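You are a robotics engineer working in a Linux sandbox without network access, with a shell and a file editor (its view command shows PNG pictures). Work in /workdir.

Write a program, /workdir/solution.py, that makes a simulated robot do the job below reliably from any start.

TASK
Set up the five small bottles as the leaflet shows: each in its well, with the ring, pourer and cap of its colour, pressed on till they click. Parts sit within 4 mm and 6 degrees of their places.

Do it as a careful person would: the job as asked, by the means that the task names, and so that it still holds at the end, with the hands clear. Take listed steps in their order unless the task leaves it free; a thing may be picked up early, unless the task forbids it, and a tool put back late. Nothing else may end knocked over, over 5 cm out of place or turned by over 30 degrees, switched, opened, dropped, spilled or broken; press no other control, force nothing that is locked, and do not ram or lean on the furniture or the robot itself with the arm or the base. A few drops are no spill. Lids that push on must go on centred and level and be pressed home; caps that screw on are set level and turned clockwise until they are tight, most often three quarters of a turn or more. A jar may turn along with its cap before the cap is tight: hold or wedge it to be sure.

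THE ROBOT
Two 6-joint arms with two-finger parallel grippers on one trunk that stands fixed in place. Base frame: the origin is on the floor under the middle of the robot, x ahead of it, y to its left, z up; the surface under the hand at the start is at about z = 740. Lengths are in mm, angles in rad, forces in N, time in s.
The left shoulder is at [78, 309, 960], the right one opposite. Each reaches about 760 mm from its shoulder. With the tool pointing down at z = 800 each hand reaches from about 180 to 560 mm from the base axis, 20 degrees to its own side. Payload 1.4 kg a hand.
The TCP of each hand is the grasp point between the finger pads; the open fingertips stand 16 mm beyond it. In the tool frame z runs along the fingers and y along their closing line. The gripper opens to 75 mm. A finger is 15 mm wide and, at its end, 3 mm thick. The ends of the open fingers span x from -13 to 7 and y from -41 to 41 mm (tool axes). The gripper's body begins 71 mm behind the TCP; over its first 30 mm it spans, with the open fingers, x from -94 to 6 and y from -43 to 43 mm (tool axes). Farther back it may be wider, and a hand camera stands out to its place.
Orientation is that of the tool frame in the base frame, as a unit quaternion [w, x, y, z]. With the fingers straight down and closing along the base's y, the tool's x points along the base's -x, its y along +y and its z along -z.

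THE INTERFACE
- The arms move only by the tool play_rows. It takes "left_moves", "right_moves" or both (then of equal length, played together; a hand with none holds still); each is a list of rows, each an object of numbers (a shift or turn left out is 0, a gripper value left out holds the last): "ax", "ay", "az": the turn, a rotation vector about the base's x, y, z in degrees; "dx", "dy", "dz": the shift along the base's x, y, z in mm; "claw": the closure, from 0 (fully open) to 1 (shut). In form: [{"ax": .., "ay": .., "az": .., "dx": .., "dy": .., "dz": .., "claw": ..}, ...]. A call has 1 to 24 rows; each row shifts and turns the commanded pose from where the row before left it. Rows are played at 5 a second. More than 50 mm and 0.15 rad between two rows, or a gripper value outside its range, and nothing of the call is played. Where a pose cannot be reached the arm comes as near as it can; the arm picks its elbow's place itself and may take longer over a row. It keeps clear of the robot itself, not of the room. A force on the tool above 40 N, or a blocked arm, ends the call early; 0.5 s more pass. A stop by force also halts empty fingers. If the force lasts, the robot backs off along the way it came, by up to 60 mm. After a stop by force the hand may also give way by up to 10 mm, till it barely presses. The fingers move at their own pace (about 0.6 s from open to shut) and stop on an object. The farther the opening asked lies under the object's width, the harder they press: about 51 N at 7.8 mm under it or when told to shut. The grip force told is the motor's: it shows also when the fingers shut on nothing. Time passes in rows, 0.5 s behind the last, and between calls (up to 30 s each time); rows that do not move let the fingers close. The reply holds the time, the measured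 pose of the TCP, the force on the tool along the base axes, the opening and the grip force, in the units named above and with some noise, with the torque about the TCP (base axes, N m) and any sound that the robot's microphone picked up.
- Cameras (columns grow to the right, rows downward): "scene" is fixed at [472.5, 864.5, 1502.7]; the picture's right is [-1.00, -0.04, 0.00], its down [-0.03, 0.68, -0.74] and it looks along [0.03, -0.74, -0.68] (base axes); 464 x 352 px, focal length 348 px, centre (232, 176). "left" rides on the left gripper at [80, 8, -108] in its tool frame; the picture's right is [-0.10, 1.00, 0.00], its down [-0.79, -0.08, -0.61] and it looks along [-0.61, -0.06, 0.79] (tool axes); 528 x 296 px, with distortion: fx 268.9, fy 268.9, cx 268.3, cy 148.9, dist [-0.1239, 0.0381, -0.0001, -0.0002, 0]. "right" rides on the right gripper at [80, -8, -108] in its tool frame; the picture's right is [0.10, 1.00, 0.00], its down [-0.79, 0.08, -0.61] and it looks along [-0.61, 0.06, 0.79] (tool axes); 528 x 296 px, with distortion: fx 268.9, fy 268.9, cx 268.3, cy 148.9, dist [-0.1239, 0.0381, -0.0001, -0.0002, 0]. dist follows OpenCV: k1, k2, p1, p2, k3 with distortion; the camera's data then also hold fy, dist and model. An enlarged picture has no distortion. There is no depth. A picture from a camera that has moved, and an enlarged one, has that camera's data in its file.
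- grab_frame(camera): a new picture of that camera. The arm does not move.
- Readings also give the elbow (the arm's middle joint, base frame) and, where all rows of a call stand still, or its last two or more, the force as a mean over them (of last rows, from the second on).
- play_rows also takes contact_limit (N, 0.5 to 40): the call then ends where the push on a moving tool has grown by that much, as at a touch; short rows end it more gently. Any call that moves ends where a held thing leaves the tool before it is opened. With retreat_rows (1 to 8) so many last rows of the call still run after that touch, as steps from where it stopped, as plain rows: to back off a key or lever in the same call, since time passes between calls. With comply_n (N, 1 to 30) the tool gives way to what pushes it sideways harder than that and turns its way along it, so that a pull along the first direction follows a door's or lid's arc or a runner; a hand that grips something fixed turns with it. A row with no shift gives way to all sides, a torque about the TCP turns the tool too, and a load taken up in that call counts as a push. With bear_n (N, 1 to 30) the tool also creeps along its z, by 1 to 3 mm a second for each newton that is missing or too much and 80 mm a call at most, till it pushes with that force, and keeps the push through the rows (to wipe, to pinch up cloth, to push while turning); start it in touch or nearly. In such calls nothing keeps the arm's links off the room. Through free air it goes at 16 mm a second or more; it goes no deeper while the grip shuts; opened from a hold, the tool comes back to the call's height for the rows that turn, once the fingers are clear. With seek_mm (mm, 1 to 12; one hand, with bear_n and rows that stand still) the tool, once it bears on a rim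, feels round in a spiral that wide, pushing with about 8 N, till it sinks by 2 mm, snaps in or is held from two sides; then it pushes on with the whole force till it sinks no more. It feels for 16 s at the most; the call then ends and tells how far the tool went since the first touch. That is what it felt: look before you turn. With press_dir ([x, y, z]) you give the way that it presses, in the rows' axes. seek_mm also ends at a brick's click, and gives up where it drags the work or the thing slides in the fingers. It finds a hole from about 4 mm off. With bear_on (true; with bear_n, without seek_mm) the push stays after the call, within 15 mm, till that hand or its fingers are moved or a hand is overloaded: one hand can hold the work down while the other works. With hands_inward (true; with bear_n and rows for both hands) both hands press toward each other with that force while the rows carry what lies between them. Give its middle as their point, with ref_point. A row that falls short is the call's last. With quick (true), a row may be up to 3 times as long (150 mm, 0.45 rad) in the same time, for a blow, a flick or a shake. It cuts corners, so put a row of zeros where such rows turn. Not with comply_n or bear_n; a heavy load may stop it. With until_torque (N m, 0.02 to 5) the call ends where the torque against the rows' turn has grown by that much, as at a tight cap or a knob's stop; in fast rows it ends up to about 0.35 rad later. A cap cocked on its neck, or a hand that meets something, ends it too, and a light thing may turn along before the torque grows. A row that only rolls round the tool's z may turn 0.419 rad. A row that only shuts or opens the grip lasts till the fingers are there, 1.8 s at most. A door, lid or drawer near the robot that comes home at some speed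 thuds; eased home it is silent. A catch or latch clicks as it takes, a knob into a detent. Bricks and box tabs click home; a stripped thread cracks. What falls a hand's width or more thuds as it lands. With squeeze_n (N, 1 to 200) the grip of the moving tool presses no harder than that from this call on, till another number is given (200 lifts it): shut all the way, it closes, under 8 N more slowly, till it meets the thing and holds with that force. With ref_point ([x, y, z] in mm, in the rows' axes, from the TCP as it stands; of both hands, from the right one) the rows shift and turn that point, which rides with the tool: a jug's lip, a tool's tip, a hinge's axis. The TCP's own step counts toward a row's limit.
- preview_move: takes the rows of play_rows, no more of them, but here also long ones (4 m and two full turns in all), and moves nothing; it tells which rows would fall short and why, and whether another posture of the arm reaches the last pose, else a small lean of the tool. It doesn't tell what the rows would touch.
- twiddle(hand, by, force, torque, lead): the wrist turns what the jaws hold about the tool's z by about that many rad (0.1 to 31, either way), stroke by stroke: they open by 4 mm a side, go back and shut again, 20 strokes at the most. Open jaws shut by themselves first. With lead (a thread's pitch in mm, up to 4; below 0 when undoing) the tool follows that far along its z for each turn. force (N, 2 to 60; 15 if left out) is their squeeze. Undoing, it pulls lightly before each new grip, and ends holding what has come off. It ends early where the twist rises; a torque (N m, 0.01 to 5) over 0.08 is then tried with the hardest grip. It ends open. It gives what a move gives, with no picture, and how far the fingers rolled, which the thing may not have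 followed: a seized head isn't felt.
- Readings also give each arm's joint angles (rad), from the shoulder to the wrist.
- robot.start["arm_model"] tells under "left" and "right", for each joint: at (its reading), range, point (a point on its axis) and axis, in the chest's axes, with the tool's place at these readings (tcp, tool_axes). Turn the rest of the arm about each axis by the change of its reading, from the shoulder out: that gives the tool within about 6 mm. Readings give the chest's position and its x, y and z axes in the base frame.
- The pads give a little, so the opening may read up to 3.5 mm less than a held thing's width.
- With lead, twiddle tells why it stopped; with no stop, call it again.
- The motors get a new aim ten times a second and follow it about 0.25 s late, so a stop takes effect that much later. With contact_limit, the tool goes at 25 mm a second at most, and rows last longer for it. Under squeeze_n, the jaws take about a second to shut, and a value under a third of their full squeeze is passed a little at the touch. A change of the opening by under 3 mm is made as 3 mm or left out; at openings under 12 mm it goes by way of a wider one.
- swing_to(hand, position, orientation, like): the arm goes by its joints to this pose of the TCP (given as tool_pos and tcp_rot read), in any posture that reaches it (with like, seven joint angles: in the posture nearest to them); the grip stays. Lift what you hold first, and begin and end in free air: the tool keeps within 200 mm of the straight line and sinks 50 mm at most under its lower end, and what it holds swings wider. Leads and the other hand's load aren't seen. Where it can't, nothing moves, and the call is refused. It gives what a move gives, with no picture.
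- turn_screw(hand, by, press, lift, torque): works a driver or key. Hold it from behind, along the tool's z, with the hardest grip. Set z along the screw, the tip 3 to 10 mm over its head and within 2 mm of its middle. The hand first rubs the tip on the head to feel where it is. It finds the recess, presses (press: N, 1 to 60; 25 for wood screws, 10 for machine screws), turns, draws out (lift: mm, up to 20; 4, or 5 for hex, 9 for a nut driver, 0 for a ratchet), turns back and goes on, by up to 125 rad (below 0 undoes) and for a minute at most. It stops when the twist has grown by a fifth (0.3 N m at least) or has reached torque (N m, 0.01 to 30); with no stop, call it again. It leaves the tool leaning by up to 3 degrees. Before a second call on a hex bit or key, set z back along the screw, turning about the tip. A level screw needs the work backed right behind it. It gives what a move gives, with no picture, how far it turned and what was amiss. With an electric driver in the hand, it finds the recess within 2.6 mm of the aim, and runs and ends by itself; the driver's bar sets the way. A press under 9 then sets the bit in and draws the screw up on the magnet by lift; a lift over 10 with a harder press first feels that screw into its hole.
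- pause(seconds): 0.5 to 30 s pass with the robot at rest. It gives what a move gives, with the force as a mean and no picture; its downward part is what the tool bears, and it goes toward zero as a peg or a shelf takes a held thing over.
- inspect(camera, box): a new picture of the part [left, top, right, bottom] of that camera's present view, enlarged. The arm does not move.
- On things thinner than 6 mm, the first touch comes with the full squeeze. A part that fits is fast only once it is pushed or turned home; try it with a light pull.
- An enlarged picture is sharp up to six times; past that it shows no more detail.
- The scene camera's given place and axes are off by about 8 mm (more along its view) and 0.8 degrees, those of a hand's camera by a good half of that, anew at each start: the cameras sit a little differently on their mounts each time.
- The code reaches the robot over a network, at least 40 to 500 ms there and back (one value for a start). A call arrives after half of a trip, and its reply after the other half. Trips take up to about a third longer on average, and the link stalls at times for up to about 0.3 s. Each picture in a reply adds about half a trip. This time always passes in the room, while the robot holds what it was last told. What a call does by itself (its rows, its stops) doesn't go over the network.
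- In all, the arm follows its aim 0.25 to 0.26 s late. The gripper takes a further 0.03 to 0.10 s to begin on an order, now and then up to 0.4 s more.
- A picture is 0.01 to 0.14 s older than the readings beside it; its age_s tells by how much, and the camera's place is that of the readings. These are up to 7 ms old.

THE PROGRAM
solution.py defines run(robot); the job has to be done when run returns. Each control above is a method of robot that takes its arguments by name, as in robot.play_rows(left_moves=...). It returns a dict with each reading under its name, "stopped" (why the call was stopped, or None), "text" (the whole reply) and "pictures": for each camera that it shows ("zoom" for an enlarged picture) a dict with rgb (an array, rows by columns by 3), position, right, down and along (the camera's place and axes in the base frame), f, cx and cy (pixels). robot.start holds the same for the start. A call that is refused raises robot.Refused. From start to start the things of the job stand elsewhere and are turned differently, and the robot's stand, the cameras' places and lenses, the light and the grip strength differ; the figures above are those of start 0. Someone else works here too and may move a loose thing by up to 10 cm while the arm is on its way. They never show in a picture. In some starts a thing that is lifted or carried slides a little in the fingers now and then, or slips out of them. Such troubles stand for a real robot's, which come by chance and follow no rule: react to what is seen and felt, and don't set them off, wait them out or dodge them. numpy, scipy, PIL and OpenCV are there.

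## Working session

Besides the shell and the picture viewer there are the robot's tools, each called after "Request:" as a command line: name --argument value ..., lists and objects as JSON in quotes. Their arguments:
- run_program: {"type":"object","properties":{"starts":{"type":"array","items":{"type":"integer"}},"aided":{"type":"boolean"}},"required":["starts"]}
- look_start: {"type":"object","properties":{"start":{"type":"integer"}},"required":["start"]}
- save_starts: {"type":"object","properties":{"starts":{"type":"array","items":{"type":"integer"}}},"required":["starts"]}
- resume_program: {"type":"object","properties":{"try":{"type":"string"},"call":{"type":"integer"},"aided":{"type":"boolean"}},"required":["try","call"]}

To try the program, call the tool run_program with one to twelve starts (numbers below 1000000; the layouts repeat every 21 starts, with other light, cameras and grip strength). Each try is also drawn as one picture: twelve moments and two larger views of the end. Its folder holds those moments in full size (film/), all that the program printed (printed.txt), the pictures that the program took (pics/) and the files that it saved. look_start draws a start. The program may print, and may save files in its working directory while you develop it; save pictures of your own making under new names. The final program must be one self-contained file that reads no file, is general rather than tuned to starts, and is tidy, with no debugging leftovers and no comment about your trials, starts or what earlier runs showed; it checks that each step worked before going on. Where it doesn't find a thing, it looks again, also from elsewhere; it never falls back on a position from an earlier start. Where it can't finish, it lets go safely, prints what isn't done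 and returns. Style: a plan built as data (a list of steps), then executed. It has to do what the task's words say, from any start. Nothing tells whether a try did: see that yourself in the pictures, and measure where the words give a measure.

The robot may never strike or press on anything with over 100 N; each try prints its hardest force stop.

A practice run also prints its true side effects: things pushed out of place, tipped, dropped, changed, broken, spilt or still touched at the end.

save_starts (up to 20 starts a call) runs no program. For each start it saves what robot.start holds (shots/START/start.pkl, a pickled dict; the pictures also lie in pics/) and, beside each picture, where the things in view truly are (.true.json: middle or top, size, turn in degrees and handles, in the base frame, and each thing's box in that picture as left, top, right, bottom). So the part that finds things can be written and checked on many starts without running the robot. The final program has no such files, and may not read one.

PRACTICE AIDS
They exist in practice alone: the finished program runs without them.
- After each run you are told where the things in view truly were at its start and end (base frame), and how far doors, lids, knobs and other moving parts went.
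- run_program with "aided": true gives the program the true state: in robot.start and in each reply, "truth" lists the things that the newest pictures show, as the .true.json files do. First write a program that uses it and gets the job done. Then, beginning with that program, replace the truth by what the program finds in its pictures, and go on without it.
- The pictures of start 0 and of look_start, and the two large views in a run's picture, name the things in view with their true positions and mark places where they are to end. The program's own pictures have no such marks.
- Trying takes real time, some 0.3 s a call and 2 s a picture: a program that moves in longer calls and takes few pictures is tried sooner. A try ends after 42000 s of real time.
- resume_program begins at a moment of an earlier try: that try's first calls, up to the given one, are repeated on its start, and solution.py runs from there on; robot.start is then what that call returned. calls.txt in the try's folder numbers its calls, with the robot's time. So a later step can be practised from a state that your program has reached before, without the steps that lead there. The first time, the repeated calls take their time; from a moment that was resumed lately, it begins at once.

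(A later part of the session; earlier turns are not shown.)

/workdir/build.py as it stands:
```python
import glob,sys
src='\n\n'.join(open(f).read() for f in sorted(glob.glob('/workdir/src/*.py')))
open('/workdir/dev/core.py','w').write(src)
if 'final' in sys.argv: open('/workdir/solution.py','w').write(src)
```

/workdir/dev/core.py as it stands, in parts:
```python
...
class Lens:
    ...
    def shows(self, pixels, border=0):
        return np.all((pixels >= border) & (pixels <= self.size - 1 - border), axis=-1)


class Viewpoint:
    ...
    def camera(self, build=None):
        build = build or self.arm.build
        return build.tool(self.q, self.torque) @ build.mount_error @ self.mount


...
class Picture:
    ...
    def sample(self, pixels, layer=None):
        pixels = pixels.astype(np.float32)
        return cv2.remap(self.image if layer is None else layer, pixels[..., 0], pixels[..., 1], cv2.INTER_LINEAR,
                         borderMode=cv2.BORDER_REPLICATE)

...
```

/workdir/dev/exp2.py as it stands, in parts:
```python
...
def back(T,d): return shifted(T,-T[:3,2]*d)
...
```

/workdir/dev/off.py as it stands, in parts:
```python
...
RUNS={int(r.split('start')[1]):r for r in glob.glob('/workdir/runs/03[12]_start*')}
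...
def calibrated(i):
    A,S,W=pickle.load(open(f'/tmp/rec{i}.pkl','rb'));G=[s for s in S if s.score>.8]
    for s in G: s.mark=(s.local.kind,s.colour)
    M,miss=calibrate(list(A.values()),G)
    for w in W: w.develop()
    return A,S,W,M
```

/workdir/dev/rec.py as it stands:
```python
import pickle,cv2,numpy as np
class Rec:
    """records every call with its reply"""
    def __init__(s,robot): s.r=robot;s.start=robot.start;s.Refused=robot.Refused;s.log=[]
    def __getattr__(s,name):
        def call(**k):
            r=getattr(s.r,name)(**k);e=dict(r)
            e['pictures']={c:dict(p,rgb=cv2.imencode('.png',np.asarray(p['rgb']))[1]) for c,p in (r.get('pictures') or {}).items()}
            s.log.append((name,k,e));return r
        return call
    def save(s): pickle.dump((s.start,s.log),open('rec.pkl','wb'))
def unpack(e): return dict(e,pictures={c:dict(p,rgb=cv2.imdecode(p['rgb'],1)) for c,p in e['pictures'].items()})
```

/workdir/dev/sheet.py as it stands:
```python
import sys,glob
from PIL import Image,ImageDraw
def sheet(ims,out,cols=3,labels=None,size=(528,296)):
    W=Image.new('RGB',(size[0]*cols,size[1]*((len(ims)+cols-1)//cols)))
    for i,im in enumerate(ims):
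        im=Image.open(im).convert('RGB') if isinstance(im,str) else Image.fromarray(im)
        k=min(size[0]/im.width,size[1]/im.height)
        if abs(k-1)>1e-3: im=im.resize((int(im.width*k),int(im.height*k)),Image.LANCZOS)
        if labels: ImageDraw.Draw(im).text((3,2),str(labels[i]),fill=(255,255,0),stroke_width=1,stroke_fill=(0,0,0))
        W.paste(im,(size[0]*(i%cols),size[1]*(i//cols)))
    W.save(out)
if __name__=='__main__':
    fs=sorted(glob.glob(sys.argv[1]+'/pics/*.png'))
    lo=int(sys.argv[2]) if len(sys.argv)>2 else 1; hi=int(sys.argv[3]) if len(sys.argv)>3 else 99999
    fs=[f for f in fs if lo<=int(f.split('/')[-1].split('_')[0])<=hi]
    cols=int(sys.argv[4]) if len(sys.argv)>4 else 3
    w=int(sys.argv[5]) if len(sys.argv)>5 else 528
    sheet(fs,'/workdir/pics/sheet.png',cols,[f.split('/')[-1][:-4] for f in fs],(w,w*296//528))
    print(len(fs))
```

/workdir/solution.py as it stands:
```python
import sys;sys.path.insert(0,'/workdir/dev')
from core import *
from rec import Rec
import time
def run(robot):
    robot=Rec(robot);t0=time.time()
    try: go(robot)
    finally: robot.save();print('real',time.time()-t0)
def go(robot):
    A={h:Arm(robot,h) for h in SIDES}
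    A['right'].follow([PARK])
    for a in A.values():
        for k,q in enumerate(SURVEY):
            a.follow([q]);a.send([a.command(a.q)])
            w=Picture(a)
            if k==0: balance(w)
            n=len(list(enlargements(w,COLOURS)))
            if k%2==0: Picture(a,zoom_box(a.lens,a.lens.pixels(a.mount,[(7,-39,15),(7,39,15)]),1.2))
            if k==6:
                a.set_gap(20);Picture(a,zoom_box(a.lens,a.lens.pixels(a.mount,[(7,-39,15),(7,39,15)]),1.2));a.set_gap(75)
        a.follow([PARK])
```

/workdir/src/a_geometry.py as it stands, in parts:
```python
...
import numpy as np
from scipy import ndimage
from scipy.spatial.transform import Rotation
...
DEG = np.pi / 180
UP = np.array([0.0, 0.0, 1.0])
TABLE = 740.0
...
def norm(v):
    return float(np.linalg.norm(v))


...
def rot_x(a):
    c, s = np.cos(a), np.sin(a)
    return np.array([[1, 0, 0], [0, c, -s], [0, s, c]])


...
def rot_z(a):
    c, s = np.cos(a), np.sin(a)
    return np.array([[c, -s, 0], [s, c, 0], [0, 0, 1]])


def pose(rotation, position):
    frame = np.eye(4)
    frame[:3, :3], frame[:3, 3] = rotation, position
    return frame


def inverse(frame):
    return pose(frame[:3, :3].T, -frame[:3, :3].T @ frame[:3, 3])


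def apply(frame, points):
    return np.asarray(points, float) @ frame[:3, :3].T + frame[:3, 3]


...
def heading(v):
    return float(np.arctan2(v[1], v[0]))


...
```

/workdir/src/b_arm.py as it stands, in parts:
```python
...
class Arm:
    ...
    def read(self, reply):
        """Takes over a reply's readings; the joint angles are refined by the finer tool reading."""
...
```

View /workdir/pics/sheet.png

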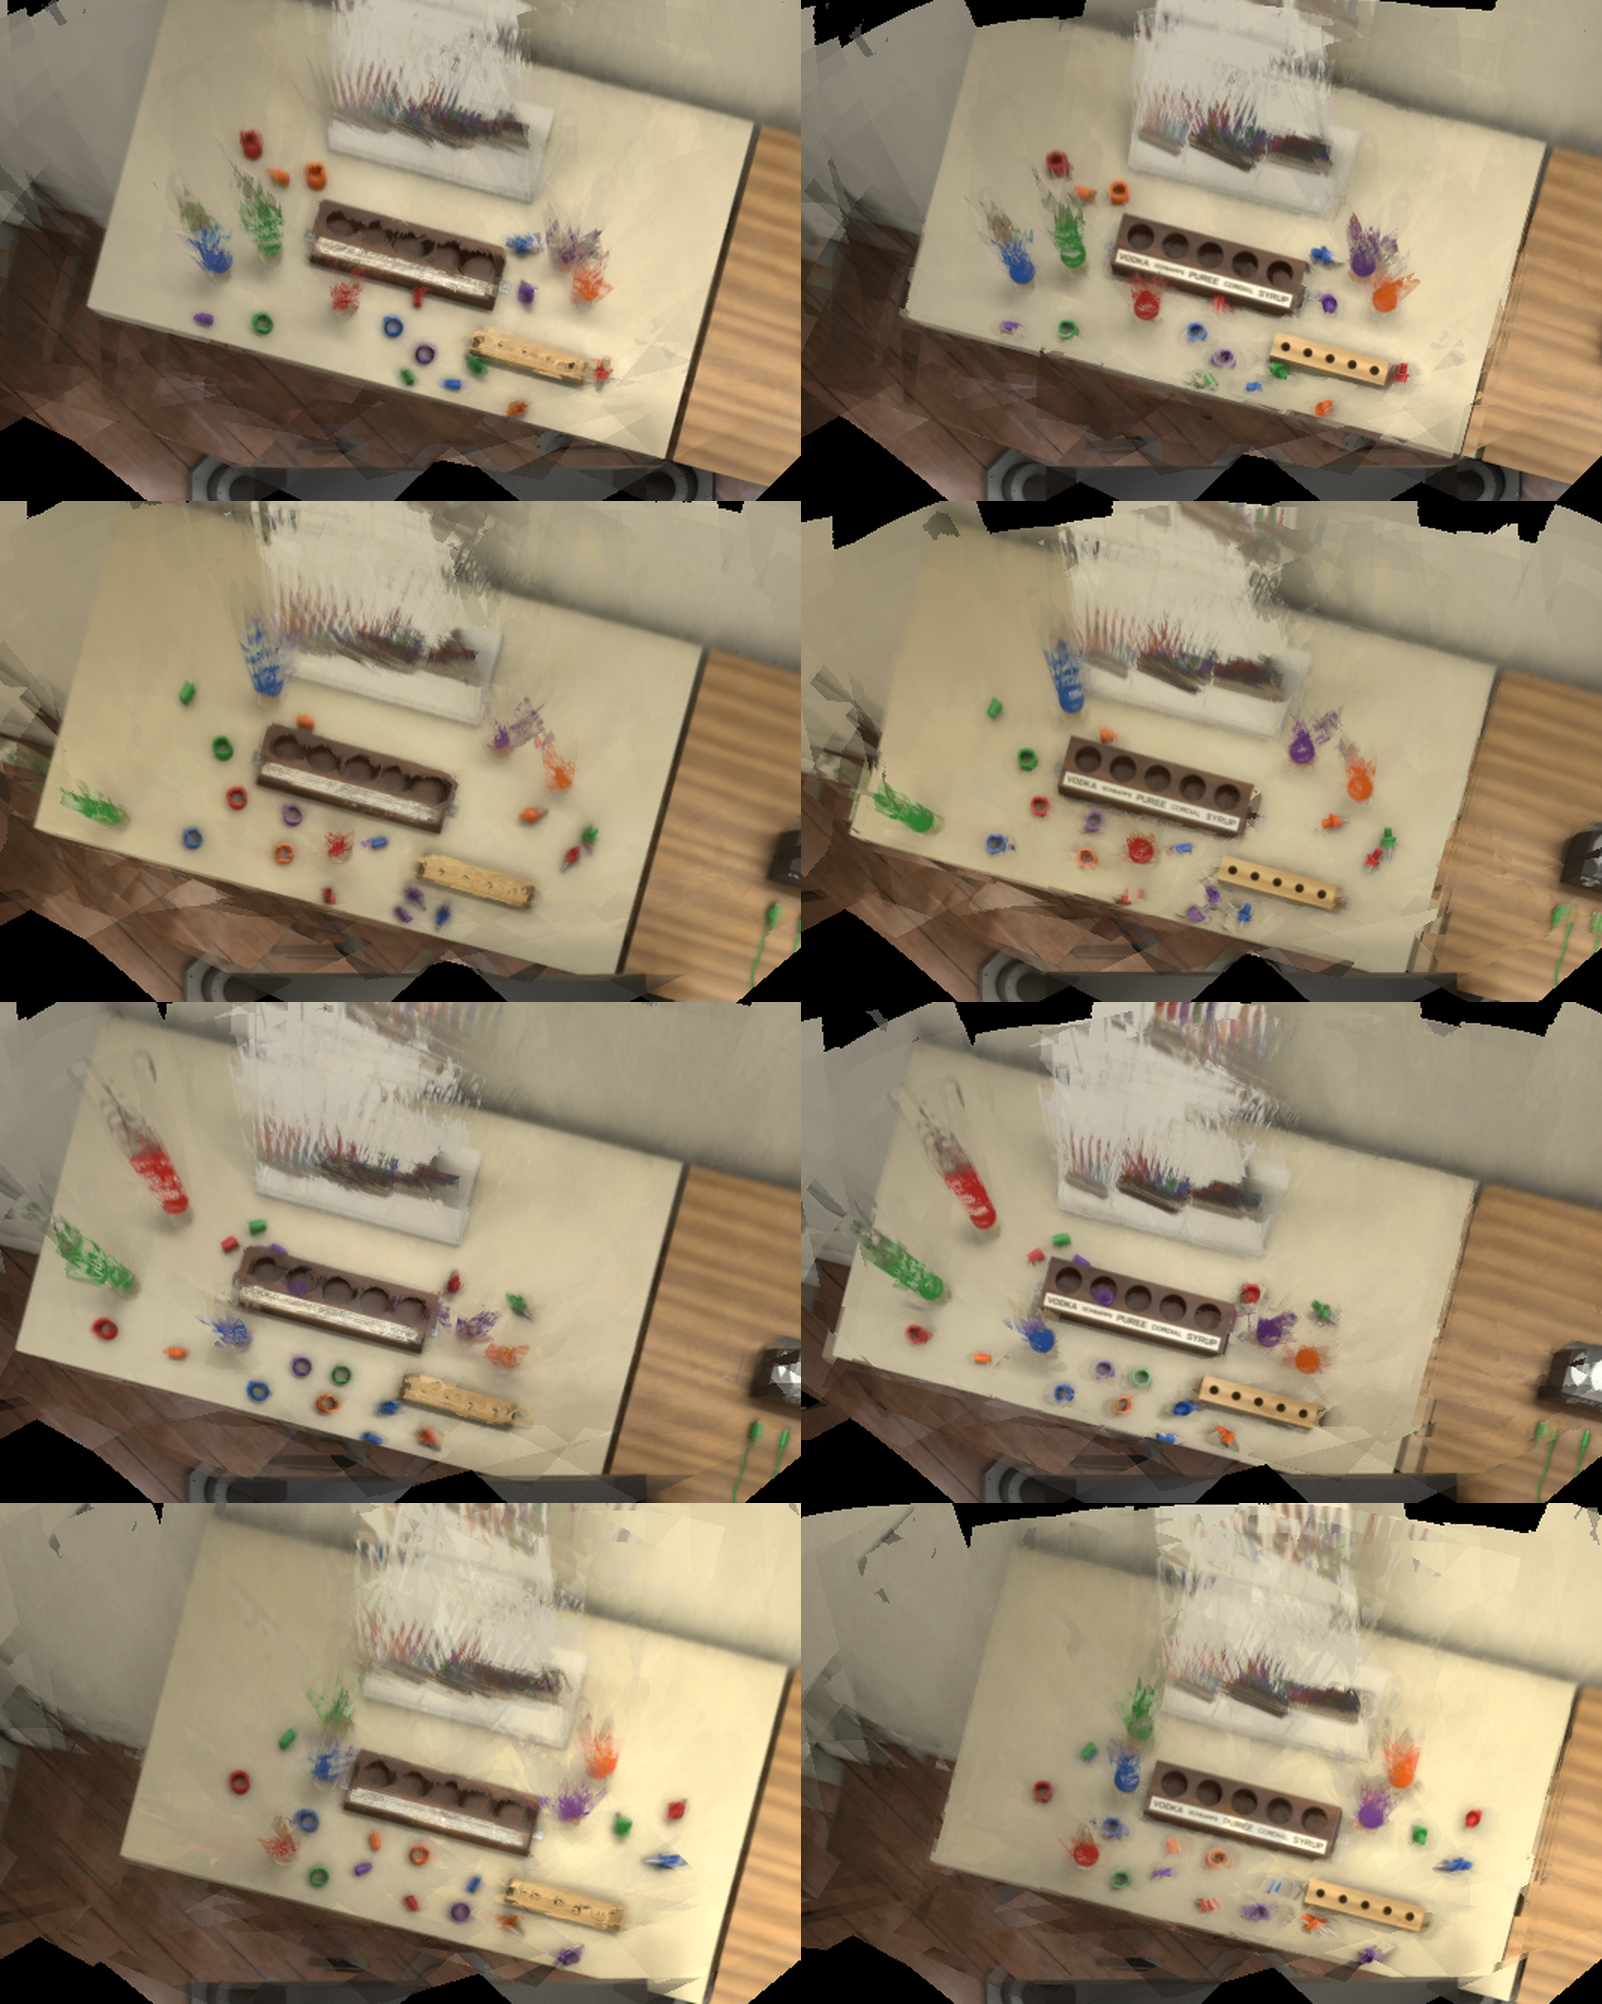

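```bash
cd /workdir && cat >> src/d_scene.py <<'E'


def plan_view(pictures, points):
    """The median colour that the pictures show at a grid of points; black where none shows them."""
    views = []
    for arm in {picture.arm for picture in pictures}:
        own = [picture for picture in pictures if picture.arm is arm]
        clear = cv2.erode((np.max([picture.raw.max(2) for picture in own], axis=0) > 110).astype(np.uint8), np.ones((7, 7)))
        for picture in own:
            pixels, rays = picture.pixels(points), points - picture.camera[:3, 3]
            good = picture.lens.shows(pixels, 1) & (picture.sample(pixels, clear) > 0) \
                & (np.linalg.norm(rays, axis=2) < -2.6 * rays[..., 2])
            views.append(np.where(good[..., None], picture.sample(pixels), np.float32(np.inf)))
    views = np.sort(views, axis=0)
    count = np.isfinite(views).sum(0)[None]
    middle = (np.take_along_axis(views, count // 2 % len(views), 0) + np.take_along_axis(views, (count - 1) // 2, 0))[0] / 2
    return np.where(count[0] > 0, middle, 0)


def grid(frame, xs, ys):
    x, y = np.meshgrid(xs, ys)
    return apply(frame, np.stack([x, y, 0 * x], 2))


def within(x, y, left, right, near, far):
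    return (left < x) & (x < right) & (near < y) & (y < far)


def match_pattern(pictures, height, feature, pattern, size):
    """The level frame in which a pattern of weights, about size mm across, best matches a feature of the plan view."""
    def search(frame, xs, ys, turns):
        step, found = xs[1] - xs[0], []
        seen = feature(plan_view(pictures, grid(frame, xs, ys))).astype(np.float32)
        span = np.arange(-(size // 2 // step), size // 2 // step + 1) * step
        for turn in turns:
            x, y, _ = np.moveaxis(grid(pose(rot_z(-turn), 0), span, span), 2, 0)
            weights = pattern(x, y).astype(np.float32)
            match = cv2.filter2D(seen, -1, weights / np.abs(weights).sum(), borderType=cv2.BORDER_CONSTANT)
            row, column = np.unravel_index(match.argmax(), match.shape)
            found.append((match[row, column], turn, xs[column], ys[row]))
        score, turn, x, y = max(found)
        return score, frame @ pose(rot_z(turn), (x, y, 0))

    frame = search(pose(np.eye(3), height * UP), np.arange(120, 960, 5.0), np.arange(-600, 800, 5.0), np.arange(0, 360, 3) * DEG)[1]
    xs, ys = np.arange(-size / 2, size / 2), np.arange(-120.0, 120.0)
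    seen = feature(plan_view(pictures, grid(frame, xs, ys))).astype(np.float32)
    x, y = np.meshgrid(xs, ys)
    weights = cv2.blur(pattern(*np.meshgrid(np.arange(xs[0] - 0.4, xs[-1] + 0.5, 0.2), np.arange(ys[0] - 0.4, ys[-1] + 0.5, 0.2))).astype(np.float32), (5, 5))[2::5, 2::5]
    x, y, weights = x[weights != 0], y[weights != 0], weights[weights != 0]

    def loss(change):
        c, s = np.cos(change[2] / 150), np.sin(change[2] / 150)
        where = [s * x + c * y + change[1] - ys[0], c * x - s * y + change[0] - xs[0]]
        return -ndimage.map_coordinates(seen, where, order=1) @ weights / np.abs(weights).sum()

    best = optimize.minimize(loss, np.zeros(3), method='Nelder-Mead',
                             options={'initial_simplex': np.vstack([np.zeros(3), 2 * np.eye(3)]), 'xatol': 0.05})
    return -best.fun, frame @ pose(rot_z(best.x[2] / 150), (*best.x[:2], 0))


def holes(x, y, pitch, radius):
    return np.hypot(x - pitch * np.clip(np.round(x / pitch), -2, 2), y) < radius


def find_rack(pictures):
    """Its frame lies in the middle well's mouth; x runs to the right as seen from the white strip."""
    def pattern(x, y):
        strip, top = within(x, y, -180.3, 180.3, -61.1, -34.5), within(x, y, -190, 190, -66, 38)
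        return np.where(strip, 2.0, np.where(top, -1.0, 0.7 * within(x, y, -205, 205, -81, 53)))
    return match_pattern(pictures, RACK_TOP, lambda rgb: np.clip(rgb[..., 1] / 45 - 2.7, -1, 1), pattern, 440)


def find_block(pictures):
    def feature(rgb):
        return np.clip((rgb[..., 0] - rgb[..., 2]) / (rgb[..., 0] + 30) / 0.08 - 3.4, -1, 1) * (rgb[..., 0] > 110) - (rgb[..., 0] <= 110)

    def pattern(x, y):
        return np.where(within(x, y, -120, 120, -22, 22), 1.0 - 4 * holes(x, y, 46, 9), -1.0 * within(x, y, -135, 135, -37, 37))
    return match_pattern(pictures, BLOCK_TOP, feature, pattern, 290)


def find_leaflet(pictures):
    """Its frame lies in the middle of its foot, with y to the back."""
    def feature(rgb):
        return np.clip(np.log((rgb[..., 2] + 5) / (rgb[..., 0] + 5)) / 0.05 + 3.2, -1, 1) * (rgb[..., 0] > 110)

    def pattern(x, y):
        return np.where(within(x, y, -210, 210, 0, 60), 1.0, -1.0 * within(x, y, -250, 250, -45, 40))
    return match_pattern(pictures, TABLE, feature, pattern, 540)


RACK_TOP, WELL_FLOOR, BLOCK_TOP = 766.0, 745.5, 768.0
E
sed -i 's/^from scipy import ndimage$/from scipy import ndimage, optimize/' src/a_geometry.py; python3 build.py
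cat > dev/t11.py <<'E'
from off import *
ims=[];R=[]
for i in sorted(RUNS):
    A,S,W,M=calibrated(i);t0=time.time()
    (s1,r),(s2,b),(s3,l)=find_rack(W),find_block(W),find_leaflet(W)
    def d(F): return np.r_[F[:2,3],heading(F[:3,0])/DEG]
    print(i,'rack %.2f'%s1,d(r),'left only',d(inverse(r)@find_rack(W[:12])[1]),'block %.2f'%s2,d(inverse(r)@b),'leaf %.2f'%s3,d(inverse(r)@l),'%.0fs'%(time.time()-t0))
    R.append([plan_view(W,grid(r,np.arange(-230,230,.5),np.arange(70,-100,-.5))),plan_view(W,grid(b,np.arange(-230,230,.5),np.arange(50,-50,-.5))),plan_view(W,grid(l@pose(rot_x(65*DEG),0),np.arange(-230,230,.5),np.arange(300,-20,-1.)))])
im=np.vstack([np.median([x[k] for x in R],0) for k in range(3)]).clip(0,255).astype(np.uint8)
im[::8,60::40]=(255,0,0);im[20:540:40,::8]=(255,0,0)
cv2.imwrite('pics/sheet.png',cv2.resize(im,None,fx=1.5,fy=1.5)[...,::-1])
E
python3 dev/t11.py
```

```text
0 rack 0.80 [594.31  81.27  75.  ] left only [-0.04 -0.02  0.  ] block 0.69 [-284.68  142.84 -179.99] leaf 0.59 [   2.15 -160.15 -179.78] 3s
1 rack 0.83 [586.53 153.85  75.21] left only [ 1.99 -0.06  0.01] block 0.65 [-283.94  143.51  179.82] leaf 0.45 [ -3.12 -53.7   -2.56] 3s
5 rack 0.77 [551.38 186.76  74.71] left only [ 0.66  0.07 -0.12] block 0.54 [-286.    143.33 -179.84] leaf 0.45 [ -6.13 -51.41  -2.14] 3s
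7 rack 0.82 [520.61 155.39  75.24] left only [ 2.68 -0.32  0.12] block 0.71 [-284.13  143.19  179.99] leaf 0.57 [   1.82 -157.16 -179.17] 3s
10 rack 0.77 [512.07 222.74  75.  ] left only [ 2.78  0.05 -0.  ] block 0.71 [-283.47  142.31 -179.42] leaf 0.59 [   5.86 -158.11 -179.1 ] 3s
12 rack 0.79 [506.76   9.5   75.42] left only [ 5.24 -0.14  0.02] block 0.50 [-281.34  142.66 -179.83] leaf 0.44 [ 70.69 -51.77  -0.73] 3s
14 rack 0.82 [509.38  81.05  75.31] left only [ 2.07  0.08 -0.06] block 0.63 [-285.22  143.69 -179.96] leaf 0.44 [133.19 270.74   0.44] 3s
17 rack 0.80 [544.76  39.15  75.33] left only [10.59  0.03  0.04] block 0.68 [-277.63  144.64  179.7 ] leaf 0.45 [ 24.87 -51.14  -2.37] 3s
```

View /workdir/pics/sheet.png

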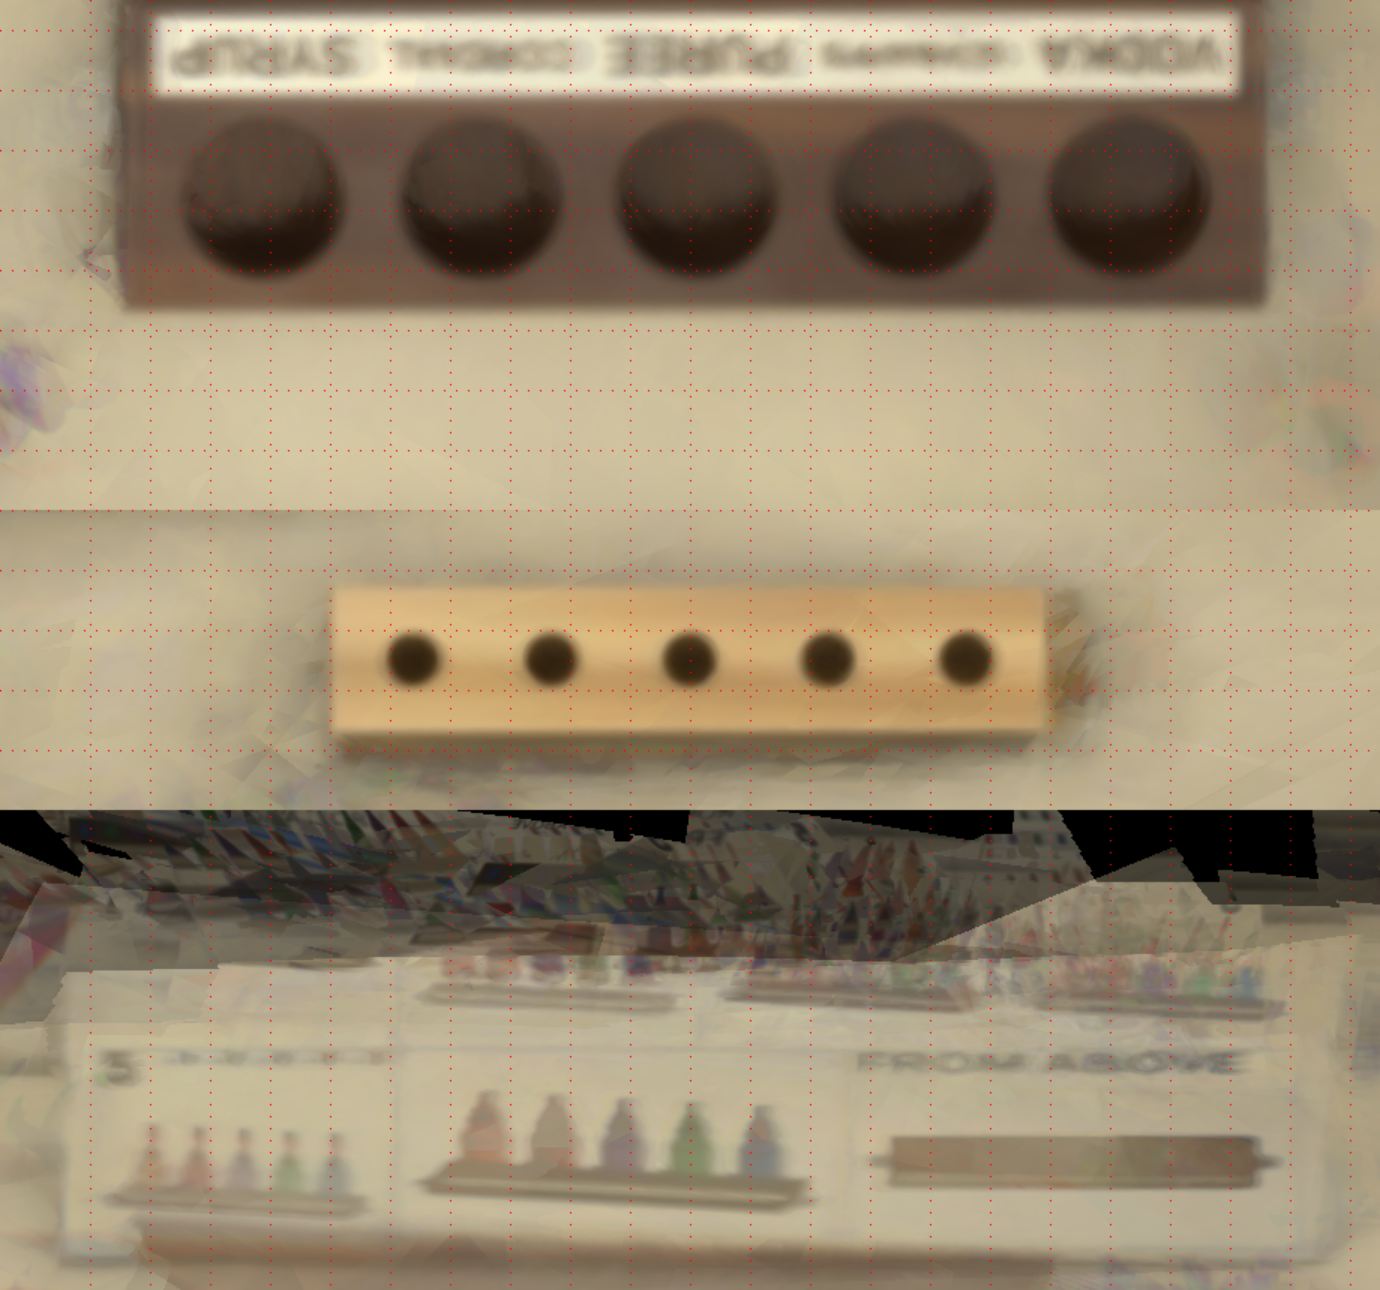

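```bash
cd /workdir && python3 - <<'E'
p='/workdir/src/d_scene.py';s=open(p).read()
a=s.index("def match_pattern");
s=s[:a]+'''def match_pattern(pictures, centre, reach, feature, pattern, size):
    """The level frame, within reach of a centre, in which a pattern of weights that is size mm across
    matches a feature of the plan view best. Gives (score, frame)."""
    step, found = 5.0, []
    span = np.arange(-(size // 10), size // 10 + 1) * step
    xs = np.arange(-reach - size / 2, reach + size / 2, step)
    seen = feature(plan_view(pictures, grid(pose(np.eye(3), centre), xs, xs))).astype(np.float32)
    for turn in np.arange(0, 360, 3) * DEG:
        weights = pattern(*np.moveaxis(grid(pose(rot_z(-turn), 0), span, span)[..., :2], 2, 0)).astype(np.float32)
        match = cv2.filter2D(seen, -1, weights / np.abs(weights).sum(), borderType=cv2.BORDER_CONSTANT)
        match *= np.hypot(xs, xs[:, None]) < reach
        row, column = np.unravel_index(match.argmax(), match.shape)
        found.append((match[row, column], turn, xs[column], xs[row]))
    _, turn, x, y = max(found)
    frame = pose(rot_z(turn), centre + (x, y, 0))
    xs, ys = np.arange(-size / 2, size / 2), np.arange(-120.0, 120.0)
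    seen = feature(plan_view(pictures, grid(frame, xs, ys)))
    x, y = np.meshgrid(xs, ys)
    weights = np.mean([pattern(x + shift, y + shift) for shift in np.arange(-0.4, 0.5, 0.2)], axis=0)
    x, y, weights = x[weights != 0], y[weights != 0], weights[weights != 0]

    def loss(change):
        c, s = np.cos(change[2] / 150), np.sin(change[2] / 150)
        where = [s * x + c * y + change[1] - ys[0], c * x - s * y + change[0] - xs[0]]
        return -ndimage.map_coordinates(seen, where, order=1) @ weights / np.abs(weights).sum()

    best = optimize.minimize(loss, np.zeros(3), method='Nelder-Mead',
                             options={'initial_simplex': np.vstack([np.zeros(3), 2 * np.eye(3)]), 'xatol': 0.05})
    return -best.fun, frame @ pose(rot_z(best.x[2] / 150), (*best.x[:2], 0))


def holes(x, y, pitch):
    """The distance from the nearest of five places in a row."""
    return np.hypot(x - pitch * np.clip(np.round(x / pitch), -2, 2), y)


def find_rack(pictures):
    """Its frame lies in the middle well's mouth; x runs to the right as seen from the white strip."""
    def feature(rgb):
        return np.clip(rgb[..., 1] / 80 - 1.7, -1.5, 1) * (rgb[..., 1] > 0)

    def pattern(x, y):
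        strip, rim = within(x, y, -180.3, 180.3, -61.1, -34.5), holes(x, y, WELL_PITCH) - 26.8
        edges = np.where(strip, 3.0 * ~within(x, y, -175.3, 175.3, -56.1, -39.5), -3.0 * within(x, y, -185.3, 185.3, -66.1, -29.5))
        body = np.where(within(x, y, -186, 186, -29, 34), -0.5, 0.5 * within(x, y, -186, 186, 40, 100))
        return edges + body + 4 * np.sign(rim) * (np.abs(rim) < 2.5)
    return match_pattern(pictures, np.array([480, 100, RACK_TOP]), 420, feature, pattern, 440)


def find_block(pictures):
    def feature(rgb):
        return np.where(rgb[..., 0] > 100, np.clip((rgb[..., 0] - rgb[..., 2]) / (rgb[..., 0] + 30) / 0.08 - 3.4, -1, 1), -1)

    def pattern(x, y):
        return np.where(within(x, y, -120, 120, -24, 24), 1.0 - 5 * (holes(x, y, 46) < 9), -1.0 * within(x, y, -132, 132, -36, 36))
    return match_pattern(pictures, np.array([450, 0, BLOCK_TOP]), 500, feature, pattern, 290)


def find_leaflet(pictures, rack):
    """Its frame lies in the middle of its foot, with y to the back. It is greyer than the table."""
    def feature(rgb):
        grey, bright = np.log((rgb[..., 2] + 5) / (rgb[..., 0] + 5)), rgb[..., 0] > 110
        return np.clip((grey - np.median(grey[bright])) / 0.1, -1, 1) * bright

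    def pattern(x, y):
        return np.where(within(x, y, -210, 210, 0, 70), 1.0, -1.0 * within(x, y, -250, 250, -52, 40))
    return match_pattern(pictures, np.r_[rack[:2, 3], TABLE], 300, feature, pattern, 540)


RACK_TOP, WELL_FLOOR, WELL_PITCH, BLOCK_TOP = 766.0, 745.5, 72.0, 768.0
'''
open(p,'w').write(s)
E
python3 build.py; sed -i 's/(s1,r),(s2,b),(s3,l)=find_rack(W),find_block(W),find_leaflet(W)/(s1,r),(s2,b)=find_rack(W),find_block(W);s3,l=find_leaflet(W,r)/; s/np.arange(70,-100,-.5)/np.arange(50,-80,-.5)/' dev/t11.py; python3 dev/t11.py
```

```text
0 rack 0.58 [ 590.79   82.9  -105.  ] left only [-0.37  0.15  0.18] block 0.68 [ 285.35 -139.49    0.33] leaf 0.49 [ -4.99 158.68   1.41] 4s
1 rack 0.53 [ 583.13  156.48 -104.71] left only [-0.14 -0.07  0.03] block 0.66 [ 285.42 -140.51   -0.01] leaf 0.40 [  8.97 159.29   0.65] 4s
5 rack 0.51 [ 546.9   187.97 -105.02] left only [-0.61 -0.06  0.02] block 0.58 [ 285.47 -140.19   -0.  ] leaf 0.43 [-68.17 156.04   2.82] 4s
7 rack 0.48 [ 516.33  157.89 -104.54] left only [-0.52 -0.15 -0.07] block 0.70 [ 285.55 -140.32    0.4 ] leaf 0.41 [  2.51 157.21   1.68] 4s
10 rack 0.55 [ 508.59  227.16 -104.74] left only [-0.05 -0.02 -0.  ] block 0.70 [ 286.23 -139.71    0.23] leaf 0.45 [  0.08 158.05   1.46] 4s
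12 rack 0.54 [ 503.69   14.71 -104.5 ] left only [-0.59 -0.05 -0.02] block 0.55 [ 284.4  -139.58    0.2 ] leaf 0.37 [  -2.37  227.54 -176.09] 4s
14 rack 0.55 [ 505.32   83.97 -104.71] left only [-0.15 -0.1  -0.02] block 0.66 [ 287.08 -138.97    0.11] leaf 0.44 [ -2.76 156.61   1.17] 4s
17 rack 0.55 [ 542.73   48.45 -104.74] left only [-0.06  0.02  0.02] block 0.68 [ 286.33 -140.56    0.07] leaf 0.41 [ -9.22 156.59   2.73] 4s
```

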